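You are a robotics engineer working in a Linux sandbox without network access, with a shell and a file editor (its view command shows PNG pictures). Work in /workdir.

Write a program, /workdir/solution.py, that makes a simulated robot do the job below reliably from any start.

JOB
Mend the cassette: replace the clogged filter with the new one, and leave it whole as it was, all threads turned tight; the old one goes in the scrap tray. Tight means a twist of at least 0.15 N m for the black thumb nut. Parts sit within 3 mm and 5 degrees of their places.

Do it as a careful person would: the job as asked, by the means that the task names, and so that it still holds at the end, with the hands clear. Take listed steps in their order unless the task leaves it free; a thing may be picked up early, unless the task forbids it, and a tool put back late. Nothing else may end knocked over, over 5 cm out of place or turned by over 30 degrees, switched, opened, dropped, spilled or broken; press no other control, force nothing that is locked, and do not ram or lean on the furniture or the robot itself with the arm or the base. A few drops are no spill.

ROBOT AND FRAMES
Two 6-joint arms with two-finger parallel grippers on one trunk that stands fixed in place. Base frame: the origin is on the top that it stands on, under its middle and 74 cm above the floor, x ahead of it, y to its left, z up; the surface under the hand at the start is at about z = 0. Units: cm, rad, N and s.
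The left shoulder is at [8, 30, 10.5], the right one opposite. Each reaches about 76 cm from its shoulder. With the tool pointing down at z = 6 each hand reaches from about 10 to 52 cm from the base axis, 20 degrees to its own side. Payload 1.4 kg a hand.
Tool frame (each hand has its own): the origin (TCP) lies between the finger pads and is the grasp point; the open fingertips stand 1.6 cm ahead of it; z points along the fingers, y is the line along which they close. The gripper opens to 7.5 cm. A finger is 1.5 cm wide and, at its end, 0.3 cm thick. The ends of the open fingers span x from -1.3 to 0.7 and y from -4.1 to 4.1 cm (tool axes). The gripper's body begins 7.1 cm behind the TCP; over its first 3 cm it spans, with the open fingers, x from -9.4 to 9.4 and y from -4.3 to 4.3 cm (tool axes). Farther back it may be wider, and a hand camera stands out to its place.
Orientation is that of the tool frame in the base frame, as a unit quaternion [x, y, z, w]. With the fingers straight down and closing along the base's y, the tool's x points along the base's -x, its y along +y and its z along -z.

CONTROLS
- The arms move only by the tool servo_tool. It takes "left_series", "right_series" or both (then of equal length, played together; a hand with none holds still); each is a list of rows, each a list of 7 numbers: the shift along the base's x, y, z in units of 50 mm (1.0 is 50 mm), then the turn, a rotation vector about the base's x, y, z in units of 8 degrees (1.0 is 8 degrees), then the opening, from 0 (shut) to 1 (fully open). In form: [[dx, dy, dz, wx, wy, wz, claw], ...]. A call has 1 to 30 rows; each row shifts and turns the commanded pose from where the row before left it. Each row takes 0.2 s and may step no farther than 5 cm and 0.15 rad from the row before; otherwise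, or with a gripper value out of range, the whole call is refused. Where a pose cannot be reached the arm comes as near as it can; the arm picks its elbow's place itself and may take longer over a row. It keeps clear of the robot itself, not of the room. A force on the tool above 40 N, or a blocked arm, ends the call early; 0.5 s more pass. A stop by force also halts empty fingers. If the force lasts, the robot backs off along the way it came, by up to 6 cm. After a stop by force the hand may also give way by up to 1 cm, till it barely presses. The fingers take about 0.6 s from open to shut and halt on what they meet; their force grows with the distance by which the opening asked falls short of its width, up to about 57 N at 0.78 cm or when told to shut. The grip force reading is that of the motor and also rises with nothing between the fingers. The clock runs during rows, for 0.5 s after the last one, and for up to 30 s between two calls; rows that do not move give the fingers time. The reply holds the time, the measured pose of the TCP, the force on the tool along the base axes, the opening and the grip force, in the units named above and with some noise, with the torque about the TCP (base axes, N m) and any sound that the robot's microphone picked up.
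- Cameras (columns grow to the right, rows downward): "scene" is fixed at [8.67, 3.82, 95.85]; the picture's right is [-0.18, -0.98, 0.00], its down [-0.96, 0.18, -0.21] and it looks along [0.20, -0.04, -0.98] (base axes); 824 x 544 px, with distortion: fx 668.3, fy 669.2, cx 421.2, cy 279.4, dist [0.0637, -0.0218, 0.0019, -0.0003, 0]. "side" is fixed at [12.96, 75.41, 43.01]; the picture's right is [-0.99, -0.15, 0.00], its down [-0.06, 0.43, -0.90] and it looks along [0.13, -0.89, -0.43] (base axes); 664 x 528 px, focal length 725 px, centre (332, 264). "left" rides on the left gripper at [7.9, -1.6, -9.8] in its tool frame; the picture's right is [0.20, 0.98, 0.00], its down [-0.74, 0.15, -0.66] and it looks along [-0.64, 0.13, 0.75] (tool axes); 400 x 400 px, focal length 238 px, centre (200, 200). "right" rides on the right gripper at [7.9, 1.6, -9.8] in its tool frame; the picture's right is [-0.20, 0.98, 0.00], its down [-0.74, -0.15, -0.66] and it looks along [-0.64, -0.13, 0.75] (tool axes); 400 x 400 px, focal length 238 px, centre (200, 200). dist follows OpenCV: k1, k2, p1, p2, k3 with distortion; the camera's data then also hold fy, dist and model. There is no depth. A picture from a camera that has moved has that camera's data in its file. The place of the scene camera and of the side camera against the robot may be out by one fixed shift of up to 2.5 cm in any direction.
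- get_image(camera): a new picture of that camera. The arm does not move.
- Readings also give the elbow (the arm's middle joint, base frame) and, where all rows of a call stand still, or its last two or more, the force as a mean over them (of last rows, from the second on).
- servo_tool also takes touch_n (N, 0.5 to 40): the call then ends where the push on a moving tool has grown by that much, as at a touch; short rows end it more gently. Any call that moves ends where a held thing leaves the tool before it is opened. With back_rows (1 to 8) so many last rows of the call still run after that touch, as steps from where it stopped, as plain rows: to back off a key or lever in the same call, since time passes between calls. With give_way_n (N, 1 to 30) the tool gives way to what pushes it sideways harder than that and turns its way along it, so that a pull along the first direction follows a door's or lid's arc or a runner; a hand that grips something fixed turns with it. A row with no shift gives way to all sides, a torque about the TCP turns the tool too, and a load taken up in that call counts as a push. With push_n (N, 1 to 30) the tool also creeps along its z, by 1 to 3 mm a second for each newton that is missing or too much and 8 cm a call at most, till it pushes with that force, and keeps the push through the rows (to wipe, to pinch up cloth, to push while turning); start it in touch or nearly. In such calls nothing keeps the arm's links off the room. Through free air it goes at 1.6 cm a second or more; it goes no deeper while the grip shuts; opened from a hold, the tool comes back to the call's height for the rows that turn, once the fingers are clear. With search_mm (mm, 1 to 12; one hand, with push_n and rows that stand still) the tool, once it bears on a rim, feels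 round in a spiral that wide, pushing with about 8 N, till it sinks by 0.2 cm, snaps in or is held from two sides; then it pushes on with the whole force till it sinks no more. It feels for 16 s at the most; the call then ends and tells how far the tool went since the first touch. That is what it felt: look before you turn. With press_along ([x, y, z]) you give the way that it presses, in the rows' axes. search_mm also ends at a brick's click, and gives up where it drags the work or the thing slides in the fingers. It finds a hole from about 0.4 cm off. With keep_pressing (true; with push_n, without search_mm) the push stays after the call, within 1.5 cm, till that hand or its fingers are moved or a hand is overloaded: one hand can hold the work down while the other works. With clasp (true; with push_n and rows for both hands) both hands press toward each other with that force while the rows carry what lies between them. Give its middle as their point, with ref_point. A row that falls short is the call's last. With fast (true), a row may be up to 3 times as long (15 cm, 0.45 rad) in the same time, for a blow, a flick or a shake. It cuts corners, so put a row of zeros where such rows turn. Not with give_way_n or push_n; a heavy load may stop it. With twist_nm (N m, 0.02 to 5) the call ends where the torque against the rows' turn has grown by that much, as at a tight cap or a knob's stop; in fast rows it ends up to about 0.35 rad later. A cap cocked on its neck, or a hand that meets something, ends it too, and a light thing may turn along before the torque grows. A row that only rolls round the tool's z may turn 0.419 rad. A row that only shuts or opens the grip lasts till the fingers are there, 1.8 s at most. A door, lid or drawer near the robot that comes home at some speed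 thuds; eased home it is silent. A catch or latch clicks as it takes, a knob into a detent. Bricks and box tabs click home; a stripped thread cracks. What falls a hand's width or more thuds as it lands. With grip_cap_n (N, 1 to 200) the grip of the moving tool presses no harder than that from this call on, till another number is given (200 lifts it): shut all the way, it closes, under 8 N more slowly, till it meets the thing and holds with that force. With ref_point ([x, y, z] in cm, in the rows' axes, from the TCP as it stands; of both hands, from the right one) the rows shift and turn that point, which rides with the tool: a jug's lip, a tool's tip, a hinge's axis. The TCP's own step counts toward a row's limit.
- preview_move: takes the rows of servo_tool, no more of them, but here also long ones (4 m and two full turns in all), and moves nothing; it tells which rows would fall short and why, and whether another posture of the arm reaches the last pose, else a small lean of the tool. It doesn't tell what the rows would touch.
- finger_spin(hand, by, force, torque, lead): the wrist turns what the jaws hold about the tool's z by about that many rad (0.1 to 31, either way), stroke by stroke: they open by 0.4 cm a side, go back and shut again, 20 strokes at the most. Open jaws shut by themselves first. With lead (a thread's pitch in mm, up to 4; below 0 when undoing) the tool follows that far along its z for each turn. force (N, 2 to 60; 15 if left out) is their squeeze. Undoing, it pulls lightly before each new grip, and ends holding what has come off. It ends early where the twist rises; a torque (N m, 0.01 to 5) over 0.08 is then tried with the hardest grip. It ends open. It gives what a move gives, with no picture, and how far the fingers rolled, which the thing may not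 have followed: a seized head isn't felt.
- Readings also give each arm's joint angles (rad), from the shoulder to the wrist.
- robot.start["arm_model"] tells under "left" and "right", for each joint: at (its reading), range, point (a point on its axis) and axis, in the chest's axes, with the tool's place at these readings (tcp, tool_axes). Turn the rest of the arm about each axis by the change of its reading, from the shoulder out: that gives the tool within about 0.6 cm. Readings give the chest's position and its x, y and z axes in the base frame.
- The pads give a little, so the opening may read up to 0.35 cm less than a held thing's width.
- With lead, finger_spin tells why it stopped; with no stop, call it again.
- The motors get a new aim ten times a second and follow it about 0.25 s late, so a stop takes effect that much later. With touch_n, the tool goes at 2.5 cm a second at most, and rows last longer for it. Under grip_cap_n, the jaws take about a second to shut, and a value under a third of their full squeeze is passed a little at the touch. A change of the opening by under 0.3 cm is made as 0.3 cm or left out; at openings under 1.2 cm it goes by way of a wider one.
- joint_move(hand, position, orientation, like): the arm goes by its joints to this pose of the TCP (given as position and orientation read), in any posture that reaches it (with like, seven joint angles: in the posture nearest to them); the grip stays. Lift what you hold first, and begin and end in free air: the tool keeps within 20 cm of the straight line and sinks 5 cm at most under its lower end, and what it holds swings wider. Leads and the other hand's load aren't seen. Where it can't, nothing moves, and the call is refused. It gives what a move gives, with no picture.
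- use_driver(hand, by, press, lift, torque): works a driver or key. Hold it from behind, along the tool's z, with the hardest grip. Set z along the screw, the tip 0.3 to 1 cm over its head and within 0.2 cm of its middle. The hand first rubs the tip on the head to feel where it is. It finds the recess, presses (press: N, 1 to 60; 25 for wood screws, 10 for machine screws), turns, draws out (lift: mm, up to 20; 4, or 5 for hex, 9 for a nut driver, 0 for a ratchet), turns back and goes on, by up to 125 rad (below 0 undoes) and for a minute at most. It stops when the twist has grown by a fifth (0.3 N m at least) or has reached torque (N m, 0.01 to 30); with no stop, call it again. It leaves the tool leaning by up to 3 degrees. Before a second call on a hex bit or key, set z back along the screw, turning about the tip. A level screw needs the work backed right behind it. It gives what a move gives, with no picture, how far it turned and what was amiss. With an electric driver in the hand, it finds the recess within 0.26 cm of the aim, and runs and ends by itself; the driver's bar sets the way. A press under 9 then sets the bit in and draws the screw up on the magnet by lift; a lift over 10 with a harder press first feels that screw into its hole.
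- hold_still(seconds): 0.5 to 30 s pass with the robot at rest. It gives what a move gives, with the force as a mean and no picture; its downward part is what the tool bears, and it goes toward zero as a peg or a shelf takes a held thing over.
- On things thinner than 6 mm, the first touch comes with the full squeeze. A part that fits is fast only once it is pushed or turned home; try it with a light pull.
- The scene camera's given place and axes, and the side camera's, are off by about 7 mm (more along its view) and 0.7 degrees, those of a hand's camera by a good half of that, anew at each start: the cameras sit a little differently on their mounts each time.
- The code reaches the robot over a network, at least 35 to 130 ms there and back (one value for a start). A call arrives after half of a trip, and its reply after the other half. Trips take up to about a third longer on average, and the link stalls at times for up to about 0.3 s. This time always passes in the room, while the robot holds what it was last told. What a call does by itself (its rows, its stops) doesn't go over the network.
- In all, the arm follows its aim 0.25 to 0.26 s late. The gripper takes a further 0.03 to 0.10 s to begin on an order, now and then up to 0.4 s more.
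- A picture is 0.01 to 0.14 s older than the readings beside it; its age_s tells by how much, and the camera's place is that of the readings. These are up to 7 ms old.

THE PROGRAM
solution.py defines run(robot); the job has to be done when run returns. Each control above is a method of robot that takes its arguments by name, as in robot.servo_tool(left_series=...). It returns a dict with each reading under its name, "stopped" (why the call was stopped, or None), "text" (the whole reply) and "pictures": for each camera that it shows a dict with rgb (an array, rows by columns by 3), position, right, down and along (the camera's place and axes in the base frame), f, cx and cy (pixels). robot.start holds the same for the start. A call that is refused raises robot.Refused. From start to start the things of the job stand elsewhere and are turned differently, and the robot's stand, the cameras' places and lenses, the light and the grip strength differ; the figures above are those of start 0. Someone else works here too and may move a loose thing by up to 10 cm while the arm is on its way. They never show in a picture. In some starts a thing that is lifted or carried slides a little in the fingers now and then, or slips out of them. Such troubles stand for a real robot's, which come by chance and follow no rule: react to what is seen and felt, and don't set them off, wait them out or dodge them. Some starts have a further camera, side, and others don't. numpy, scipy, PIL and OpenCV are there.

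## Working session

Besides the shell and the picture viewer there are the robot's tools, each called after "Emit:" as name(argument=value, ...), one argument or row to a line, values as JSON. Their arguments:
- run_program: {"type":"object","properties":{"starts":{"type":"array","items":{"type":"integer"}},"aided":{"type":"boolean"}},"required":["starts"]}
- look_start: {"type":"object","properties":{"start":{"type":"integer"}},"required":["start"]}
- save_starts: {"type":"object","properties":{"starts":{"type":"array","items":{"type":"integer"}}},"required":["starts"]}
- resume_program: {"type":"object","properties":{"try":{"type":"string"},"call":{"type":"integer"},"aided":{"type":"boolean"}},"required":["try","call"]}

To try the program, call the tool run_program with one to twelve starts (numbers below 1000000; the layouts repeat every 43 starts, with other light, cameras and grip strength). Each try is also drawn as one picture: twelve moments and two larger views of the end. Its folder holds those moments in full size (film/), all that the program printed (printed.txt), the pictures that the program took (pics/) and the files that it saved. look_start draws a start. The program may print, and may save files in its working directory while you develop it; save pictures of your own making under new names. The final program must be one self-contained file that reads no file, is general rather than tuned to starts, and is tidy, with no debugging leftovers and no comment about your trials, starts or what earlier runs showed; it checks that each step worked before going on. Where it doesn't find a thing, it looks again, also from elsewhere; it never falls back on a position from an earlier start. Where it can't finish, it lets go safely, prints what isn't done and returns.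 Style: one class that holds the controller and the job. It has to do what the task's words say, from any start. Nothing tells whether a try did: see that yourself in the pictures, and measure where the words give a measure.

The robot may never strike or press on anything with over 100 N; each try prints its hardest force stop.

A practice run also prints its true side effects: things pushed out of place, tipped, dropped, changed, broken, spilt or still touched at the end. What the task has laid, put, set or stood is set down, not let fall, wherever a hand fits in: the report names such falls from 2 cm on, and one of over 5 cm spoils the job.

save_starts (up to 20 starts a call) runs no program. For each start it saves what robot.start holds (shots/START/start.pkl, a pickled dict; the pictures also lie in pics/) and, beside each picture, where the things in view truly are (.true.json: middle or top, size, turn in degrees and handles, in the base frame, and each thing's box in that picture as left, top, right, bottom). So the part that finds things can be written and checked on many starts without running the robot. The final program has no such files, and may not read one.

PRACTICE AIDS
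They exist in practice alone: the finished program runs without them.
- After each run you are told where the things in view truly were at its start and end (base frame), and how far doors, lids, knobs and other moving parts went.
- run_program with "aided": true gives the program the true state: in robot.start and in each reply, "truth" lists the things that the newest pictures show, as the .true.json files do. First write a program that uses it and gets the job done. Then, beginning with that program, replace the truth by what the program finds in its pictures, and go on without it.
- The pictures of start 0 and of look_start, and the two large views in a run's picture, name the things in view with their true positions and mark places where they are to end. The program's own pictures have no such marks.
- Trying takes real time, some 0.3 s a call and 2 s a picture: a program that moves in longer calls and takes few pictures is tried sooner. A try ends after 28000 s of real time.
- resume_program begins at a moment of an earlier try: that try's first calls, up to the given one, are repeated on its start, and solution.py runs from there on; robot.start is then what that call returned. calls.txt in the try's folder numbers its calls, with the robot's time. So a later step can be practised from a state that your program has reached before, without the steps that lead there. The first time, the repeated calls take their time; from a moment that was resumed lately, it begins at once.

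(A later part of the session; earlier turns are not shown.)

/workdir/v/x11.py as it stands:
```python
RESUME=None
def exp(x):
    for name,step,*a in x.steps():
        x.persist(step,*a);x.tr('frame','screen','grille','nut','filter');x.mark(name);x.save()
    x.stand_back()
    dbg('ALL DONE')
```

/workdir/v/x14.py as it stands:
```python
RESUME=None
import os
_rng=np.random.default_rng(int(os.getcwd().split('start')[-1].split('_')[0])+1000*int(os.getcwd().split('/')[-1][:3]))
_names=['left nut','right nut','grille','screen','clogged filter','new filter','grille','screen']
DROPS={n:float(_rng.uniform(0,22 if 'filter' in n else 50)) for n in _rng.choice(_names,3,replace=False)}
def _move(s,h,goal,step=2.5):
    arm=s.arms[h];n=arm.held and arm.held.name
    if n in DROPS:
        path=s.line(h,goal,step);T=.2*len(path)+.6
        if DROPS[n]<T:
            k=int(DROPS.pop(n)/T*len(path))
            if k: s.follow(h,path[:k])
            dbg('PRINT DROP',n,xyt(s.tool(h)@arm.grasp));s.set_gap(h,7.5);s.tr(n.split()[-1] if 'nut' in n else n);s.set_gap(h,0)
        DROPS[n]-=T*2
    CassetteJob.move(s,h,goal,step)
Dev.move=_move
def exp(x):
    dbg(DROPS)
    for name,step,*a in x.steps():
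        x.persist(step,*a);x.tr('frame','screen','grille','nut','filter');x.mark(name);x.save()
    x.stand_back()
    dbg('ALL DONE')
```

```bash
cd /workdir/v; wc -l [0-9]*.py dev.py x0.py x11.py x14.py; cat 0head.py 1geom.py 2shape.py
```

```text
   38 0head.py
   80 1geom.py
  166 2shape.py
  278 3arm.py
  138 4see.py
  128 5find.py
  173 6plan.py
  253 7hand.py
  178 8nuts.py
   83 9job.py
   83 dev.py
    0 x0.py
    6 x11.py
   22 x14.py
 1626 total
"""Replace the clogged filter of the cassette and screw the cassette together again.

Lengths are in cm and angles in rad. Poses are 4x4 matrices in the base frame. The hand cameras
do all the finding; every look also refines a model of how the arm differs from its readings.
"""
import re
from contextlib import suppress
from itertools import count, islice, product
from types import SimpleNamespace

import cv2
import numpy as np
from scipy.ndimage import map_coordinates

HANDS = ("left", "right")
SIDE = {"left": 1, "right": -1}
OTHER = {"left": "right", "right": "left"}
JOINTS = [0, 1, 3, 4, 5, 6]
CARRY = 8.8                 # height of the TCP at which hand and load clear everything
TIP = 1.55                  # from the TCP to the fingertips
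WRIST = (-4.4, 0, -16.6, 1)  # where the last two joint axes meet, in the tool frame
LEVEL_JOINTS = np.array([[1, 0, 0, 0, 0, 0], [0, 1, 0, -1, 0, 0], [0, 0, 1, -1, 0, 0]]).T  # motions that keep the tilt
FRICTION = np.radians([.25, .68, .5, .45, .47, .45])  # by how much a joint trails its command
STUD, STUD_TOP, PITCH = 10.0, 5.6, .1  # the studs' distance from the cassette's middle, height and thread
SEATS = {"frame": 0.0, "clogged filter": 1.1, "new filter": 1.1, "screen": 2.7, "grille": 3.5, "nut": 4.3}
THREAD = 39.0               # the turn of a nut from tight to free
TIGHT = .45                 # the twist (N m) to which a nut is turned; the wrist's friction is up to .15 of it
NUT_GRIP = 6.15             # height of the TCP at a tight nut
GRIP = 20                   # the force (N) with which parts are carried
CELL = .5                   # of the map of the table
MAP_X, MAP_Y = np.arange(0, 60, CELL), np.arange(-85, 85, CELL)

# Errors of an arm: base shift and tilt, joint offsets, sag, backlash, camera shift and tilt.
ERROR_MEAN = np.r_[0, 0, -.25, np.radians([0, -.9, 0, 0, 0, 0, 0, 0, .3, -.1, 1, .85]),
                   np.radians([-.16, -.03, .02, -.06, -.07, -.05]), 0, .05, 0, 0, 0, 0]
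ERROR_SPREAD = np.r_[.6, .6, .3, np.radians([.4, .5, 1, 1, 1, 2.5, 2.5, 2.5]),
                     np.radians([.3] * 4 + [.02] * 6), .03, .05, .04, np.radians([.1] * 3)]
ERRORS = len(ERROR_MEAN)


class Trouble(Exception):
    """A step did not work."""


# ---------------------------------------------------------------- geometry

def rotation(vector):
    return cv2.Rodrigues(np.asarray(vector, float))[0]


def pose(position=(0, 0, 0), turn=(0, 0, 0)):
    """A pose from a position and a rotation vector or matrix."""
    out = np.eye(4)
    out[:3, :3] = turn if np.ndim(turn) == 2 else rotation(turn)
    out[:3, 3] = position
    return out


def inverse(a):
    return pose(-a[:3, :3].T @ a[:3, 3], a[:3, :3].T)


def apply(a, points):
    return np.asarray(points) @ a[:3, :3].T + a[:3, 3]


def turn_of(a):
    return cv2.Rodrigues(np.ascontiguousarray(a[:3, :3]))[0].ravel() if np.trace(a[:3, :3]) < 2.99 \
        else np.array([a[2, 1] - a[1, 2], a[0, 2] - a[2, 0], a[1, 0] - a[0, 1]]) / 2


def difference(a, b):
    """The shift and the turn, in base axes, that take pose b to pose a."""
    return np.r_[a[:3, 3] - b[:3, 3], turn_of(a[:3, :3] @ b[:3, :3].T)]


def wrap(angle, period=2 * np.pi):
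    return (angle + period / 2) % period - period / 2


def distance(a, b):
    """How far the ends of a long part move from one x, y and yaw to another."""
    return np.linalg.norm([*(a[:2] - b[:2]), 10 * wrap(a[2] - b[2])])


def between(a, b, steps):
    """Rows of x, y and yaw that lead straight from one such row to another."""
    return np.linspace(a, (*b[:2], a[2] + wrap(b[2] - a[2])), steps)


def yaw_of(a):
    return np.arctan2(a[1, 0], a[0, 0])


def flat(x, y, yaw, z=0.0):
    return pose((x, y, z), (0, 0, yaw))


def down(x, y, z, heading):
    """Fingers straight down; the hand's camera looks along the heading."""
    return flat(x, y, heading, z) @ np.diag([-1.0, 1, -1, 1])


def raised(a, height):
    return pose((0, 0, height)) @ a


def at_height(a, z):
    return raised(a, z - a[2, 3])


def project(picture, points):
    """Pixels of points that are given in the camera's frame."""
    return points[..., :2] / np.maximum(points[..., 2:], .1) * picture["f"] + [picture["cx"] - .5, picture["cy"] - .5]


def corners(size):
    return np.array([(x, y, z) for x in (-.5, .5) for y in (-.5, .5) for z in (0, 1)]) * size


# ---------------------------------------------------------------- what the things look like
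# An edge point is a row: x, y, z where it faces away from the camera, z where it faces the camera (NaN if
# shading makes it unclear there), outward normal (2), and +1 if the thing's own colour channel is brighter inside than outside.

def rectangle(length, width, top, bottom=None, sign=1, step=.5, margin=.5, at=(0, 0)):
    rows = []
    for span, reach, along, across in ((length, width, (1, 0), (0, 1)), (width, length, (0, 1), (1, 0))):
        count = int(np.floor((span - 2 * margin) / step)) + 1
        for t in (np.arange(count) - (count - 1) / 2) * step:
            for normal in (np.array(across), -np.array(across)):
                place = np.multiply(along, t) + normal * reach / 2 + at
                rows.append([*place, top, top if bottom is None else bottom, *normal, sign])
    return rows


def circle(radius, top, bottom, sign, count):
    angles = np.arange(count) * 2 * np.pi / count
    return [[radius * c, radius * s, top, bottom, c, s, sign] for c, s in zip(np.cos(angles), np.sin(angles))]


def shape(size, channel, contrast, *edges, floor=-255, vague=0):
    """The channel weighs red, green and blue, and all below the floor is alike in it.

    The contrast is that of a clear edge in that channel; the edges are known to within vague (cm).
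    """
    return SimpleNamespace(size=size, channel=np.array(channel, np.float32), contrast=contrast,
                           edges=np.vstack(edges), floor=floor, vague=vague)


SLOT = 1.3  # from one slot of the grille to the next
RED, GREEN, BLUE = np.eye(3)
FILTER = shape((16.8, 5, 1.6), GREEN, 15, rectangle(16.8, 5, 1.6), rectangle(16.3, 4.5, 1.6, sign=-1))
NUT = shape((2.6, 2.6, 1.4), BLUE, 15, circle(1.28, 1.33, .47, -1, 48))
SHAPES = {
    "grille": shape((22.8, 5.6, .8), RED, 25, rectangle(22.8, 5.6, .8, np.nan),
                    *(rectangle(.9, 4.2, .8, None, -1, .7, .3, (i * SLOT, 0)) for i in range(-6, 7))),
    "screen": shape((22.8, 5.6, .8), (0, -1, 1), 8, rectangle(22.8, 5.6, .8, np.nan),
                    *(rectangle(8.15, 4.55, .8, None, -1, .4, at=(x, 0)) for x in (-4.29, 4.29))),
    "frame": shape((22.8, 6, 2.7), RED, 12,
                   *(rectangle(2.87, 5.55, 2.7, None, 1, .3, .35, (x, 0)) for x in (-9.9, 9.9)),
                   *(rectangle(3, .41, 2.1, at=(x, y)) for x in (-6.9, 6.9) for y in (-2.76, 2.76)),
                   *(rectangle(9, .41, 1, at=(0, y)) for y in (-2.76, 2.76))),
    "tray": shape((21.5, 10, 2.8), (1, -1.6, 0), 15, rectangle(21.5, 10, 2.8, margin=1), floor=0, vague=.3),
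    "clogged filter": FILTER, "new filter": FILTER, "left nut": NUT, "right nut": NUT,
}
# Where the next slot would end beyond either end of the grille's row: an edge there gives away a fit that is off by whole slots.
NO_SLOT = np.array([(end * (7 * SLOT + .45), y, .8, .8, end, 0, -1) for end in (-1, 1) for y in np.linspace(-1.75, 1.75, 6)])

# Straight outlines of the open fingers as the left camera sees them: from, to, side, points.
FINGER_LINES = np.array([
    [.70, -2.43, -5.22, .69, -.68, -1.01, -1, 14], [.66, -.65, -.5, .65, -.36, 1.15, -1, 5],
    [.66, -.22, 1.56, .64, -.08, 1.54, -1, 2], [-.76, .04, 1.07, -6.16, -.3, -4.88, -1, 18],
    [-5.07, .2, -3.69, -.81, -.04, 1.08, 1, 14], [-.45, -.01, 1.45, .3, 0, 1.53, 1, 3],
    [.64, .08, 1.54, .66, .22, 1.56, 1, 2], [.67, .34, 1.15, .66, .77, -1.15, 1, 7],
    [.67, .92, -1.54, .68, 2.23, -4.69, 1, 12], [.59, 2.39, -4.95, .56, 2.44, -6.7, 1, 8],
    [.07, -2.5, -7.05, .05, -.37, -7.05, 0, 8]])
FINGER_HULL = np.array([(x, y, 1.65) for x in (.75, -.7) for y in (-.15, .35)] + [(.75, 1, -1.4)]
                       + [(x, y, z) for x in (.75, -6.4) for y in (-.5, 2.6) for z in (-5, -7.2)])
BODY_HULL = np.array([(x, y, z) for x in (-8, 3) for y in (-6, 6) for z in (-7, -18)])
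HAND_BALLS = np.array([(-4.4, 0, -10, 5.5), (2, 0, -10, 4.3), (8.6, 0, -10.5, 3.3), (-4.4, 0, -16.6, 4.5)])  # x, y, z, radius
HAND_OUTLINE = np.array([(-9, -5, -8), (-9, 5, -8), (3, -6, -8), (3, 6, -8), (9.5, -2, -10), (9.5, 2, -10)])
LEFT_CAMERA = pose((7.865, -1.627, -9.766), rotation(turn_of(np.array(
    [[.2026, -.7385, -.6431], [.9793, .1531, .1327], [0, -.6566, .7542]]))))


def shade(rgb, shape):
    """The picture in a shape's own colour channel."""
    return np.maximum(rgb @ shape.channel, shape.floor)


def chroma(rgb):
    """The colour without its brightness: green and blue against red."""
    logs = np.log(cv2.GaussianBlur(rgb.astype(np.float32), (0, 0), 1.5) + 4)
    return logs[..., 1:] - logs[..., :1]


def hide(mask, picture, points):
    """Marks the hull of points (camera frame) in a mask."""
    hull = cv2.convexHull(np.clip(project(picture, points), -3000, 3000).astype(np.int32))
    cv2.fillConvexPoly(mask, hull, 1)
    cv2.polylines(mask, [hull], True, 1, 3)


def find_edges(image, picture, points, tangents, outward, reach):
    """Looks across each expected edge (camera frame) for the steepest fall in brightness.

    Returns the pixels, their normals, how far along them the edge lies, and its strength.
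    """
    pixels = project(picture, points)
    along = project(picture, points + .01 * tangents) - pixels
    along /= np.linalg.norm(along, axis=1)[:, None] + 1e-12
    normals = along[:, ::-1] * (-1, 1)
    normals *= np.sign(((project(picture, points + .01 * outward) - pixels) * normals).sum(1))[:, None]
    steps = np.arange(-reach - 1, reach + 1.01, .25)
    samples = pixels[:, None, None] + normals[:, None, None] * steps[:, None, None] + along[:, None, None] * np.c_[[-1, 0, 1]]
    profile = map_coordinates(image, [samples[..., 1], samples[..., 0]], order=1, mode="nearest").mean(2)
    fall, steps = profile[:, :-4] - profile[:, 4:], steps[2:-2]
    best = (fall * np.exp(-.5 * (steps / reach) ** 2))[:, 2:-2].argmax(1) + 2
    before, peak, after = (fall[np.arange(len(best)), best + k] for k in (-2, 0, 2))
    offsets = steps[best] + .5 * np.clip(.5 * (before - after) / np.minimum(before - 2 * peak + after, -1e-6), -1, 1)
    return pixels, normals, offsets, peak


def fit_edges(image, picture, hidden, contrast, edges_at, guess, spread, reaches, start=None):
    """Fits a pose (camera frame) to edges in an image, given a guess with a 6x6 covariance.

    edges_at(eye) gives points, tangents and normals towards the dark, all in the thing's frame.
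    """
    change, weight = np.zeros(7), np.zeros((7, 7))
    weight[:6, :6], weight[6, 6] = np.linalg.inv(spread), 4.0
    if start is not None:
        change[:6] = difference(inverse(guess) @ start, np.eye(4))
    for reach in reaches:
        now = guess @ pose(change[:3], change[3:6])
        points, tangents, outward = edges_at(inverse(now)[:3, 3])
        pixels, normals, offsets, strength = find_edges(
            image, picture, apply(now, points), tangents @ now[:3, :3].T, outward @ now[:3, :3].T, reach)
        cells = np.clip(np.rint(pixels), 0, np.array(hidden.shape[::-1]) - 1).astype(int)
        shown = ~hidden[cells[:, 1], cells[:, 0]]
        targets = (pixels * normals).sum(1) + offsets
        for _ in range(4):
            now = guess @ pose(change[:3], change[3:6])
            seen = apply(now, points)
            depth = np.maximum(seen[:, 2:], .1)
            misses = targets - (project(picture, seen) * normals).sum(1) - change[6]
            slope = picture["f"] * np.c_[normals, -(normals * seen[:, :2]).sum(1)[:, None] / depth] / depth @ now[:3, :3]
            jacobian = np.c_[slope, np.cross(points, slope), np.ones(len(points))]
            trust = shown * np.clip(strength / contrast - .2, 0, 1) / (1 + (misses / (.3 * reach)) ** 2) ** 2 / (.25 * reach) ** 2
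            information = jacobian.T @ (jacobian * trust[:, None]) + weight
            change += np.linalg.solve(information, jacobian.T @ (trust * misses) - weight @ change)
    matched = shown & (np.abs(misses) < .9) & (strength > .3 * contrast)
    return SimpleNamespace(pose=guess @ pose(change[:3], change[3:6]), change=change[:6], shown=shown, matched=matched,
                           spread=np.linalg.inv(information)[:6, :6], share=matched.sum() / max(shown.sum(), 1),
                           surprise=change[:6] @ weight[:6, :6] @ change[:6])


def outline(edges, eye):
    """Points, tangents and normals towards the dark of a thing's edges as seen from the eye."""
    facing = ((eye[:2] - edges[:, :2]) * edges[:, 4:6]).sum(1) > 0
    heights = np.where(facing, edges[:, 3], edges[:, 2])
    edges, heights = edges[np.isfinite(heights)], heights[np.isfinite(heights)]
    return (np.c_[edges[:, :2], heights], np.c_[-edges[:, 5], edges[:, 4], 0 * heights],
            np.c_[edges[:, 4:6] * edges[:, 6:], 0 * heights])


def camera_on_hand(picture, hand):
    """Measures where a hand's camera sits in the tool frame, from a picture of the open fingers."""
    blue = picture["rgb"][:, ::SIDE[hand], 2].astype(np.float32)
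    points, tangents = [], []
    for line in FINGER_LINES:
        for t in np.linspace(0, 1, int(line[7])):
            points.append(line[:3] * (1 - t) + line[3:6] * t + (0, 3.75 * line[6], 0))
            tangents.append((line[3:6] - line[:3]) / np.linalg.norm(line[3:6] - line[:3]))
    points, tangents = apply(inverse(LEFT_CAMERA), points), np.array(tangents) @ LEFT_CAMERA[:3, :3]
    outward = np.cross(points, tangents)
    normals = outward[:, :2] / np.linalg.norm(outward[:, :2], axis=1)[:, None]
    rise = np.dstack(np.gradient(cv2.GaussianBlur(np.log(blue + 10), (0, 0), 1.5))[::-1])
    shifts = np.mgrid[-.8:.81:.08, -.8:.81:.08, -1.5:1.51:.15].reshape(3, -1).T
    cells = np.clip(np.rint(project(picture, points + shifts[:, None])), 0, len(blue) - 1).astype(int)
    scores = np.clip(-(rise[cells[..., 1], cells[..., 0]] * normals).sum(2), -.03, .08).sum(1)
    fit = fit_edges(blue, picture, np.zeros(blue.shape, bool), 20, lambda eye: (points, tangents, outward),
                    pose(shifts[scores.argmax()]), np.diag([.3, .3, .5, .0045, .0045, .0045]) ** 2, (4, 3, 2, 1.5, 1.5))
    camera = LEFT_CAMERA @ inverse(fit.pose)
    return np.diag([1, SIDE[hand], 1, 1]) @ camera @ np.diag([SIDE[hand], 1, 1, 1]), fit.share
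```

```bash
cd /workdir/v; cat 3arm.py 4see.py
```

```text
class CassetteJob:
    def __init__(self, robot):
        self.robot = robot
        self.reading = robot.start
        self.arms = {hand: self.new_arm(hand, i) for i, hand in enumerate(HANDS)}
        self.things = {name: SimpleNamespace(name=name, shape=shape, level=0.0, fallen=False, tried=[],
                                             slot=slice(at, at + 3), tilt=slice(at + 3, at + 6))
                       for at, (name, shape) in zip(count(2 * ERRORS, 6), SHAPES.items())}
        self.stack = [self.things[name] for name in ("frame", "clogged filter", "screen", "grille")]
        for thing in self.stack:
            thing.level = SEATS[thing.name]
        self.undone = dict.fromkeys(HANDS, 0.0)  # how far each nut has been unscrewed; None while it is off
        self.home = self.bench = None  # x, y and yaw at which the cassette belongs, and at which it is worked on
        self.loose = []  # the things known to lie about on their own
        self.lost = None  # a thing that has been dropped and not yet seen again
        self.votes = np.zeros((len(MAP_Y), len(MAP_X)))  # above 0 where the table is bare but for those
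        # One estimate holds the errors of both arms and, of every thing, x, y and yaw (its slot) and
        # the height, roll and pitch by which it is off its level if it has fallen (its tilt).
        self.state = np.r_[ERROR_MEAN, ERROR_MEAN, np.zeros(6 * len(SHAPES))]
        self.doubt = np.diag(np.r_[ERROR_SPREAD, ERROR_SPREAD, np.zeros(6 * len(SHAPES))] ** 2)
        self.take_reading(robot.start)

    # ------------------------------------------------------------ the arms

    def new_arm(self, hand, index):
        model, picture = self.reading["arm_model"][hand], self.reading["pictures"][hand]
        chest = pose(self.reading["chest position"], np.array(self.reading["chest axes"]).T)
        axes = np.array(model["axis"])[JOINTS] @ chest[:3, :3].T
        tool = pose(model["tcp"], rotation(turn_of(np.array(model["tool_axes"]).T)))
        at = np.array(model["at"])[JOINTS]
        return SimpleNamespace(
            at=at, q=at, limits=np.array(model["range"])[JOINTS], points=apply(chest, model["point"])[JOINTS],
            axes=axes / np.linalg.norm(axes, axis=1)[:, None], tool=chest @ tool,
            errors=slice(index * ERRORS, (index + 1) * ERRORS), slack=np.zeros(6), lag=np.zeros(6),
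            lens=picture, camera=camera_on_hand(picture, hand)[0], gap=7.5, held=None, grasp=None,
            resting=False, clamping=False, table_colour=None, bound=abs(model["point"][0][1]) + 15.5)

    def chain(self, hand, q):
        """The tool's pose as the readings give it at these joint angles, and its Jacobian."""
        arm, frame, points, axes = self.arms[hand], np.eye(4), [], []
        for point, axis, angle in zip(arm.points, arm.axes, q - arm.at):
            points.append(apply(frame, point))
            axes.append(frame[:3, :3] @ axis)
            turn = rotation(axis * angle)
            frame = frame @ pose(point - turn @ point, turn)
        tool = frame @ arm.tool
        return tool, np.c_[np.cross(axes, tool[:3, 3] - points), axes].T

    def tool(self, hand, q=None, slack=None, state=None):
        """Where the tool truly is."""
        arm = self.arms[hand]
        q = arm.q if q is None else q
        errors = (self.state if state is None else state)[arm.errors]
        sag = np.r_[0, errors[11:15], 0] * -self.chain(hand, q)[1][2] / 30
        play = errors[15:21] * (arm.slack if slack is None else slack)
        base = pose(arm.points[0] + errors[:3], (errors[3], errors[4], 0)) @ pose(-arm.points[0])
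        return base @ self.chain(hand, q + errors[5:11] + sag + play)[0]

    def eye(self, hand, q=None, slack=None, state=None):
        """Where the hand's camera truly is."""
        errors = (self.state if state is None else state)[self.arms[hand].errors]
        return self.tool(hand, q, slack, state) @ self.arms[hand].camera @ pose(errors[21:24], errors[24:27])

    def roll_for(self, hand, goal):
        """The roll joint's angle, roughly, for a pose with the fingers down."""
        x, y = (goal @ WRIST)[:2] - self.arms[hand].points[0, :2]
        return wrap(yaw_of(-goal) - np.arctan2(y, x))

    def joints_for(self, hand, goal, near=None, slack=np.zeros(6)):
        """Joint angles that truly put the tool at the goal, or None."""
        arm, roll = self.arms[hand], self.roll_for(hand, goal)
        x, y = (goal @ WRIST)[:2] - arm.points[0, :2]
        q = np.array([-np.arctan2(y, x) * SIDE[hand], .3, 1.7, 1.1, 1.57, roll * SIDE[hand]]) if near is None else near
        scale = np.repeat([1, 20], 3)
        for _ in range(14):
            miss = difference(goal, self.tool(hand, q, slack)) * scale
            if np.abs(miss).max() < .004:
                return q
            jacobian = self.chain(hand, q)[1] * scale[:, None]
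            step = np.linalg.solve(jacobian.T @ jacobian + .2 * np.eye(6), jacobian.T @ miss)
            q = q + step * min(1, .5 / np.abs(step).max())
        return None

    def joint_room(self, hand, goal):
        """How far (rad) the joints stay from their limits at the goal; below 0 it is out of reach."""
        q, limits = self.joints_for(hand, goal), self.arms[hand].limits
        return -1.0 if q is None else min((q - limits[:, 0]).min(), (limits[:, 1] - q).min())

    def balls(self, hand, tool):
        """Rows of x, y, z and radius that enclose a hand, its camera and the motor in front of its wrist."""
        wrist = (tool @ WRIST)[:3]
        outward = (wrist - self.arms[hand].points[0]) * (1, 1, 0)
        return np.vstack([np.c_[apply(tool, HAND_BALLS[:, :3]), HAND_BALLS[:, 3]],
                          [*wrist + 7.5 * outward / np.linalg.norm(outward), 3]])

    def room(self, hand, goal, load=()):
        """The joints' room at the goal; below 0 also if hand or load come too near the robot or past the table's side."""
        arm, other = self.arms[hand], OTHER[hand]
        wrist = (goal @ WRIST)[:2]
        outward = (wrist - arm.points[0, :2]) / np.linalg.norm(wrist - arm.points[0, :2])
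        points = apply(goal, np.vstack([HAND_OUTLINE, *load]))[:, :2]
        if max((points[:, 1] * SIDE[hand]).max(), (wrist + 4.5 * outward)[1] * SIDE[hand] + 5.5) > arm.bound:
            return -1.0
        points = np.vstack([points, wrist + 13 * outward])
        if np.linalg.norm(points, axis=1).min() < 8.5:
            return -1.0
        if (np.linalg.norm(points - arm.points[0, :2], axis=1).min() < 8.6 - .6 * goal[2, 3]
                or self.reaches(goal[:2, 3])[hand] < 15 - .25 * goal[2, 3]):
            return -1.0
        still = self.arms[other].clamping or self.arms[other].resting
        upper_arm = [(*self.arms[other].points[0, :2] + (2, 0), z, 4.5) for z in (10, 16, 22)]
        own = self.balls(hand, goal)[:, None]
        others = np.vstack([self.balls(other, self.tool(other) if still else self.rest_pose(other)), upper_arm])
        if (np.linalg.norm((own - others)[..., :3], axis=2) - (own + others)[..., 3]).min() < (.7 if self.arms[other].clamping else 2):
            return -1.0
        return self.joint_room(hand, goal)

    def take_reading(self, reply):
        self.reading = reply
        for hand, arm in self.arms.items():
            q = np.array(reply[hand + "_joint angles"])[JOINTS]
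            tool, jacobian = self.chain(hand, q)
            jacobian = jacobian[:3]
            q = q + jacobian.T @ np.linalg.solve(jacobian @ jacobian.T + 900 * np.eye(3), reply[hand + "_position"] - tool[:3, 3])
            moved = q - arm.q
            arm.slack = np.clip(arm.slack + moved / .003, -1, 1)
            arm.q, arm.lag = q, arm.lag - moved
            offsets = np.arange(5, 11) + arm.errors.start
            self.doubt[offsets, offsets] += 1e-6 * np.abs(moved)

    def rows(self, hand, commands, stride=1):
        """The rows that command these joint angles, more than one where a step is too long."""
        arm, rows = self.arms[hand], []
        last = self.chain(hand, arm.q + arm.lag)[0]
        for q in commands:
            command = self.chain(hand, q)[0]
            step = difference(command, last)
            step[:3] = command[:3, 3].round(2) - last[:3, 3].round(2)
            parts = 1 + int(max(np.linalg.norm(step[:3]) / 4.5, np.linalg.norm(step[3:]) / .145) / stride)
            rows += [[*map(float, step[:3] / 5 / parts), *map(float, np.degrees(step[3:]) / 8 / parts), arm.gap / 7.5]] * parts
            last = command
        return rows

    def play(self, hand, commands, **options):
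        """Commands joint angles. Returns why the arm was stopped, if it was."""
        arm, rows = self.arms[hand], self.rows(hand, commands, 3 if options.get("fast") else 1)
        for i in range(0, len(rows), 30):
            self.take_reading(self.robot.servo_tool(**{hand + "_series": rows[i:i + 30]}, **options))
            cut_short = self.reading["stopped"] or any("out of reach" in key for key in self.reading)
            if cut_short:
                break
        arm.lag = np.zeros(6) if cut_short else commands[-1] - arm.q
        for side, other in self.arms.items():
            if other.held and self.reading[side + "_finger_gap"] < other.held.shape.size[1] - .8:
                self.lose(side)
        return self.reading["stopped"]

    def passable(self, hand, path):
        """Through how many of these joint angles the arm can go before it would meet the robot itself."""
        reply = self.robot.preview_move(**{hand + "_series": self.rows(hand, path, 99)})
        short = re.search(r"fall short: rows? (\d+)", reply["text"])
        return int(short.group(1)) - 1 if short else len(path)

    def follow(self, hand, path, **options):
        """Moves through joint angles and leads every joint by its friction."""
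        arm, commands = self.arms[hand], []
        before, lead = arm.q, arm.lag
        for q in path:
            push = np.clip((q - before) / .002, -1, 1)
            before, lead = q, np.clip(lead + 1.7 * FRICTION * push, -.85 * FRICTION, .85 * FRICTION)
            commands.append(q + lead)
        return self.play(hand, commands, **options)

    def wiggle(self, hand, path):
        """Moves through joint angles with a slight wiggle that frees the joints, and lets it die away."""
        pattern = FRICTION * (1, 1, -1, 1, 1, 1)
        strengths = [2.5] * len(path) + list(np.linspace(2.5, .8, 6)) + [0]
        return self.play(hand, [path[min(i, len(path) - 1)] + (-1) ** i * strength * pattern for i, strength in enumerate(strengths)])

    def set_gap(self, hand, gap, force=200):
        arm = self.arms[hand]
        arm.gap = float(gap)
        self.play(hand, [arm.q + arm.lag] * 2, grip_cap_n=force)
        return self.reading[hand + "_finger_gap"]

    def line(self, hand, goal, step=2.5):
        """Joint angles along which the wrist goes straight to the goal and slows down there."""
        arm = self.arms[hand]
        if goal is None or self.joint_room(hand, goal) < -.02:
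            raise Trouble(f"a place is out of the {hand} hand's reach")
        end = self.joints_for(hand, goal)
        change = end - arm.q
        first, last = (self.chain(hand, q)[0] @ WRIST for q in (arm.q, end))
        steps = 1 + int(np.linalg.norm(last - first) / step + abs(change[5]) / .25 + abs(change[1:4].sum()) / .1)
        path, shares = [], np.cumsum([4] * (steps - 1) + [3, 2, 1])
        for t in shares / shares[-1]:
            q = arm.q + t * change
            for _ in range(3):
                tool, jacobian = self.chain(hand, q)
                wrist = (tool @ WRIST)[:3]
                slope = (jacobian[:3] + np.cross(jacobian[3:].T, wrist - tool[:3, 3]).T) @ LEVEL_JOINTS
                q = q + LEVEL_JOINTS @ np.linalg.solve(slope, (first + t * (last - first))[:3] - wrist)
            path.append(q)
        return path

    def move(self, hand, goal, step=2.5):
        stop = self.follow(hand, self.line(hand, goal, step))
        if stop or np.linalg.norm((self.tool(hand) - goal)[:3, 3]) > 3.5:
            raise Trouble(f"the {hand} hand did not arrive ({stop or 'it lags behind'})")

    def settle(self, hand, goal, within=.1):
        """Brings the tool exactly to a pose nearby, in free air. Returns how far off it stays."""
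        arm, gain = self.arms[hand], 1.0
        for again in range(6):
            self.wiggle(hand, [arm.q + gain * (self.line(hand, goal)[-1] - arm.q)])
            miss = np.linalg.norm(difference(goal, self.tool(hand)) * (1, 1, .7, 4, 4, 8))
            if again and self.tool(hand)[2, 3] > goal[2, 3] + .55:
                raise Trouble(f"something is in the way of the {hand} hand")
            arm.lag, gain = np.zeros(6), .8
            if miss < within:
                break
        return miss

    def leaning(self, hand, goal, angle):
        """The pose with the fingers leaning away from the arm's base, which lengthens its reach."""
        x, y = goal[:2, 3] - self.arms[hand].points[0, :2]
        return pose(goal[:3, 3], rotation(np.array([y, -x, 0]) * angle / np.hypot(x, y)) @ goal[:3, :3])

    def overhead(self, hand, goal, spacious=False):
        """A reachable pose at carrying height over a pose; if spacious, also where a long load has room to turn."""
        x, y, z = goal[:3, 3]
        if spacious:
            x = np.clip(x, 23.5, 35)
        for angle in np.arange(0, .4, .04):
            height = max(z, CARRY + (9 * angle if self.arms[hand].held else 0))
            stop = self.leaning(hand, pose((x, y, height), goal[:3, :3]), angle)
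            if self.joint_room(hand, stop) > .06:
                return stop
        return None

    def rise(self, hand, straight):
        """Lifts the tool to carrying height, the first so many cm slowly and straight up if it can."""
        top = raised(self.tool(hand), straight)
        if self.joint_room(hand, top) > .02:
            self.move(hand, top, .6)
            self.move(hand, self.overhead(hand, top))
        else:
            self.move(hand, self.overhead(hand, top), .6)

    def travel(self, hand, goal):
        """Goes up, across and down to a pose, with the other arm out of the way."""
        arm, other = self.arms[hand], self.arms[OTHER[hand]]
        if not (other.resting or other.clamping):
            self.rest(OTHER[hand])
        arm.resting = False
        self.cross(hand, goal)

    def cross(self, hand, goal):
        here, held = self.tool(hand), self.arms[hand].held
        if np.linalg.norm(difference(goal, here) * (1, 1, 0, 0, 0, 10)) > .7:
            spacious = bool(held) and held.shape.size[0] > 5
            for stop in (self.overhead(hand, here), self.overhead(hand, here, spacious),
                         self.overhead(hand, goal, spacious), self.overhead(hand, goal)):
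                if stop is not None and all(np.linalg.norm(difference(stop, other) * (1, 1, 1, 0, 0, 10)) > .6
                                            for other in (goal, self.tool(hand))):
                    self.move(hand, stop)
        self.move(hand, goal)

    def rest_pose(self, hand):
        arm = self.arms[hand]
        return down(29 if arm.held else 25, SIDE[hand] * min(arm.bound - 9, 38), CARRY if arm.held else 12, 0)

    def rest(self, hand):
        if not self.arms[hand].resting:
            self.cross(hand, self.rest_pose(hand))
            self.arms[hand].resting = True

    # ------------------------------------------------------------ seeing

    def hulls(self, hand, load=True):
        """Convex hulls, in the tool frame, of a hand's fingers and its load."""
        arm = self.arms[hand]
        fingers = [(FINGER_HULL + (0, self.reading[hand + "_finger_gap"] / 2, 0)) * (1, side, 1) for side in (-1, 1)]
        return fingers + ([apply(arm.grasp, corners(arm.held.shape.size))] if load and arm.held else [])

    def blind_spots(self, hand, load=True):
        """The pixels of a hand's camera that the hand itself and its load hide."""
        arm = self.arms[hand]
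        hidden = np.ones(arm.lens["rgb"].shape[:2], np.uint8)
        hidden[3:310, 3:-3] = 0
        for hull in self.hulls(hand, load):
            hide(hidden, arm.lens, apply(inverse(arm.camera), hull))
        return hidden

    def photograph(self, hand):
        """A view through a hand's camera. It also measures anew how the hand holds its load."""
        arm, other = self.arms[hand], OTHER[hand]
        picture = self.robot.get_image(camera=hand)["pictures"][hand]
        view = SimpleNamespace(hand=hand, picture=picture, rgb=picture["rgb"], q=arm.q, slack=arm.slack,
                               hidden=self.blind_spots(hand, False) > 0)
        if arm.held:
            self.measure_grasp(view)
        hidden, across = self.blind_spots(hand), inverse(self.eye(hand)) @ self.tool(other)
        for hull in self.hulls(other) + [BODY_HULL]:
            if (apply(across, hull)[:, 2] > 1).all():
                hide(hidden, picture, apply(across, hull))
        view.hidden = hidden > 0
        return view

    def measure_grasp(self, view):
        arm = self.arms[view.hand]
        camera, length = inverse(self.tool(view.hand)) @ self.eye(view.hand), arm.held.shape.size[0]
        spread = np.diag([.8, .08, .3, .015, .1, .015] if length > 5 else [.3, .03, .12, .005, .005, .001]) ** 2
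        starts = [pose((shift * length, 0, 0), (0, pitch, 0)) @ arm.grasp for shift in (0, -.057, .057) for pitch in (0, -.1, .1)]
        guess = inverse(camera) @ arm.grasp
        fit = max((self.fit(view, arm.held, guess, spread, inverse(camera) @ start) for start in starts),
                  key=lambda fit: fit.share - .002 * fit.surprise)
        if fit.share > .7:
            arm.grasp = camera @ fit.pose

    def place_of(self, thing, state=None):
        state = self.state if state is None else state
        height, roll, pitch = state[thing.tilt]
        return flat(*state[thing.slot], thing.level + height) @ pose(turn=(roll, pitch, 0))

    def freedom(self, thing):
        """The uncertainty of a thing's height, roll and pitch before it is seen."""
        long = thing.shape.size[0] > 5
        return thing.fallen * np.array([1.5, .12 * long, .12 * long])

    def suppose(self, thing, place, cm, rad):
        """Forgets what was known of a thing's place and takes this one, with its uncertainty."""
        entries, level = np.r_[thing.slot, thing.tilt], flat(*place[:2, 3], yaw_of(place), thing.level)
        self.state[thing.slot] = *place[:2, 3], yaw_of(place)
        self.state[thing.tilt] = difference(inverse(level) @ place, np.eye(4))[2:5] * (self.freedom(thing) > 0)
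        self.doubt[entries, :] = self.doubt[:, entries] = 0
        self.doubt[entries, entries] = np.r_[cm, cm, rad, self.freedom(thing)] ** 2

    def anchor(self, thing):
        """Makes a thing's present place the reference for both arms and all other things."""
        self.doubt -= self.doubt[:, thing.slot] @ np.linalg.solve(self.doubt[thing.slot, thing.slot], self.doubt[thing.slot]) * .999

    def expect(self, view, thing, place=None):
        """The thing's pose in the camera's frame, its slope against the estimate, and its covariance."""
        def relative(state):
            return inverse(self.eye(view.hand, view.q, view.slack, state)) @ (self.place_of(thing, state) if place is None else place)

        guess, slope = relative(self.state), np.zeros((6, len(self.state)))
        for i in np.r_[self.arms[view.hand].errors, thing.slot, thing.tilt]:
            state = self.state.copy()
            state[i] += 1e-4
            slope[:, i] = difference(inverse(guess) @ relative(state), np.eye(4)) / 1e-4
        return guess, slope, slope @ self.doubt @ slope.T + np.diag([.025, .025, .03, .003, .002, .001]) ** 2

    def fit(self, view, thing, guess, spread, start=None, wide=()):
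        """Fits a thing to a view. The share of a fit tells how many of the edges in view were found."""
        shape = thing.shape
        scene = shade(view.rgb, shape), view.picture, view.hidden, shape.contrast
        fit = fit_edges(*scene, lambda eye: outline(shape.edges, eye), guess, spread, (*wide, 6, 4, 3, 2, 1.5, 1.5), start)
        if thing.name == "grille":
            surplus = fit_edges(*scene, lambda eye: outline(NO_SLOT, eye), fit.pose, 1e-9 * np.eye(6), (1.5,))
            fit.share -= .2 * (surplus.matched.reshape(2, -1).sum(1).max() > 3)
        return fit

    def learn(self, fit, guess, slope, spread):
        """Takes a fitted pose into the estimate."""
        gain = self.doubt @ slope.T @ np.linalg.inv(spread)
        self.state += gain @ difference(inverse(guess) @ fit.pose, np.eye(4))
        self.doubt -= gain @ (spread - fit.spread) @ gain.T
        self.doubt = (self.doubt + self.doubt.T) / 2

    def ground(self, view, image, level, xs, ys):
        """An image redrawn from above on a level plane; hidden places are NaN."""
        points = np.dstack([*np.meshgrid(xs, ys), np.full((len(ys), len(xs)), level)])
        seen = apply(inverse(self.eye(view.hand, view.q, view.slack)), points)
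        pixels = np.where(seen[..., 2:] > 1, project(view.picture, seen), -9).astype(np.float32)
        image = np.where(view.hidden.reshape(view.hidden.shape + (1,) * (image.ndim - 2)), np.nan, image)
        return cv2.remap(image.astype(np.float32), pixels[..., 0], pixels[..., 1], cv2.INTER_LINEAR,
                         borderMode=cv2.BORDER_CONSTANT, borderValue=(np.nan,) * 3)

    def candidates(self, view, thing, middle, radius, level):
        """The places on a level, around a point, at which the thing's edges match the picture best."""
        edges, eye = thing.shape.edges, self.eye(view.hand, view.q, view.slack)[:3, 3]
        cell, yaws = (.2, np.arange(0, np.pi, .06)) if thing.shape.size[0] > 5 else (.12, self.state[thing.slot][2:])
        edges = np.nan_to_num(edges[::1 + 2 * (len(edges) // 160)])
        inner, pad = int(radius / cell), int(np.hypot(*thing.shape.size[:2]) / 2 / cell) + 2
        offsets = np.arange(-inner - pad, inner + pad + 1) * cell
        xs, ys = middle[0] + offsets, middle[1] + offsets
        image, slopes = shade(view.rgb, thing.shape), {}
        for z in np.unique(edges[:, 2:4]):
            plan = cv2.GaussianBlur(self.ground(view, image, level + z, xs, ys), (5, 5), .9)
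            gy, gx = np.nan_to_num(np.gradient(plan))
            slopes[z] = np.array([gx, gy]) / np.sqrt(gx ** 2 + gy ** 2 + 25)
        size = 2 * inner + 1
        best, best_yaw = np.full((size, size), -1.0), np.zeros((size, size))
        for yaw in yaws:
            turn, answers, score = rotation((0, 0, yaw))[:2, :2], {}, np.zeros((size, size), np.float32)
            for edge in edges:
                key = tuple(edge[2:])
                if key not in answers:
                    nx, ny = (turn @ edge[4:6]).tolist()
                    facing = (eye[0] - xs) * nx + ((eye[1] - ys) * ny)[:, None] > 0
                    near, far = (-float(edge[6]) * (slopes[z][0] * nx + slopes[z][1] * ny) for z in (edge[3], edge[2]))
                    answers[key] = np.maximum(np.where(facing, near, far), -.3)
                i, j = np.rint(turn @ edge[:2] / cell).astype(int) + pad
                score += answers[key][j:j + size, i:i + size]
            best_yaw[score > best] = yaw
            best = np.maximum(best, score)
        found = []
        for _ in range(4):
            j, i = np.unravel_index(best.argmax(), best.shape)
            found.append(flat(xs[i + pad], ys[j + pad], best_yaw[j, i], level))
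            cv2.circle(best, (int(i), int(j)), int(.8 / cell), -2, -1)
        return found
```

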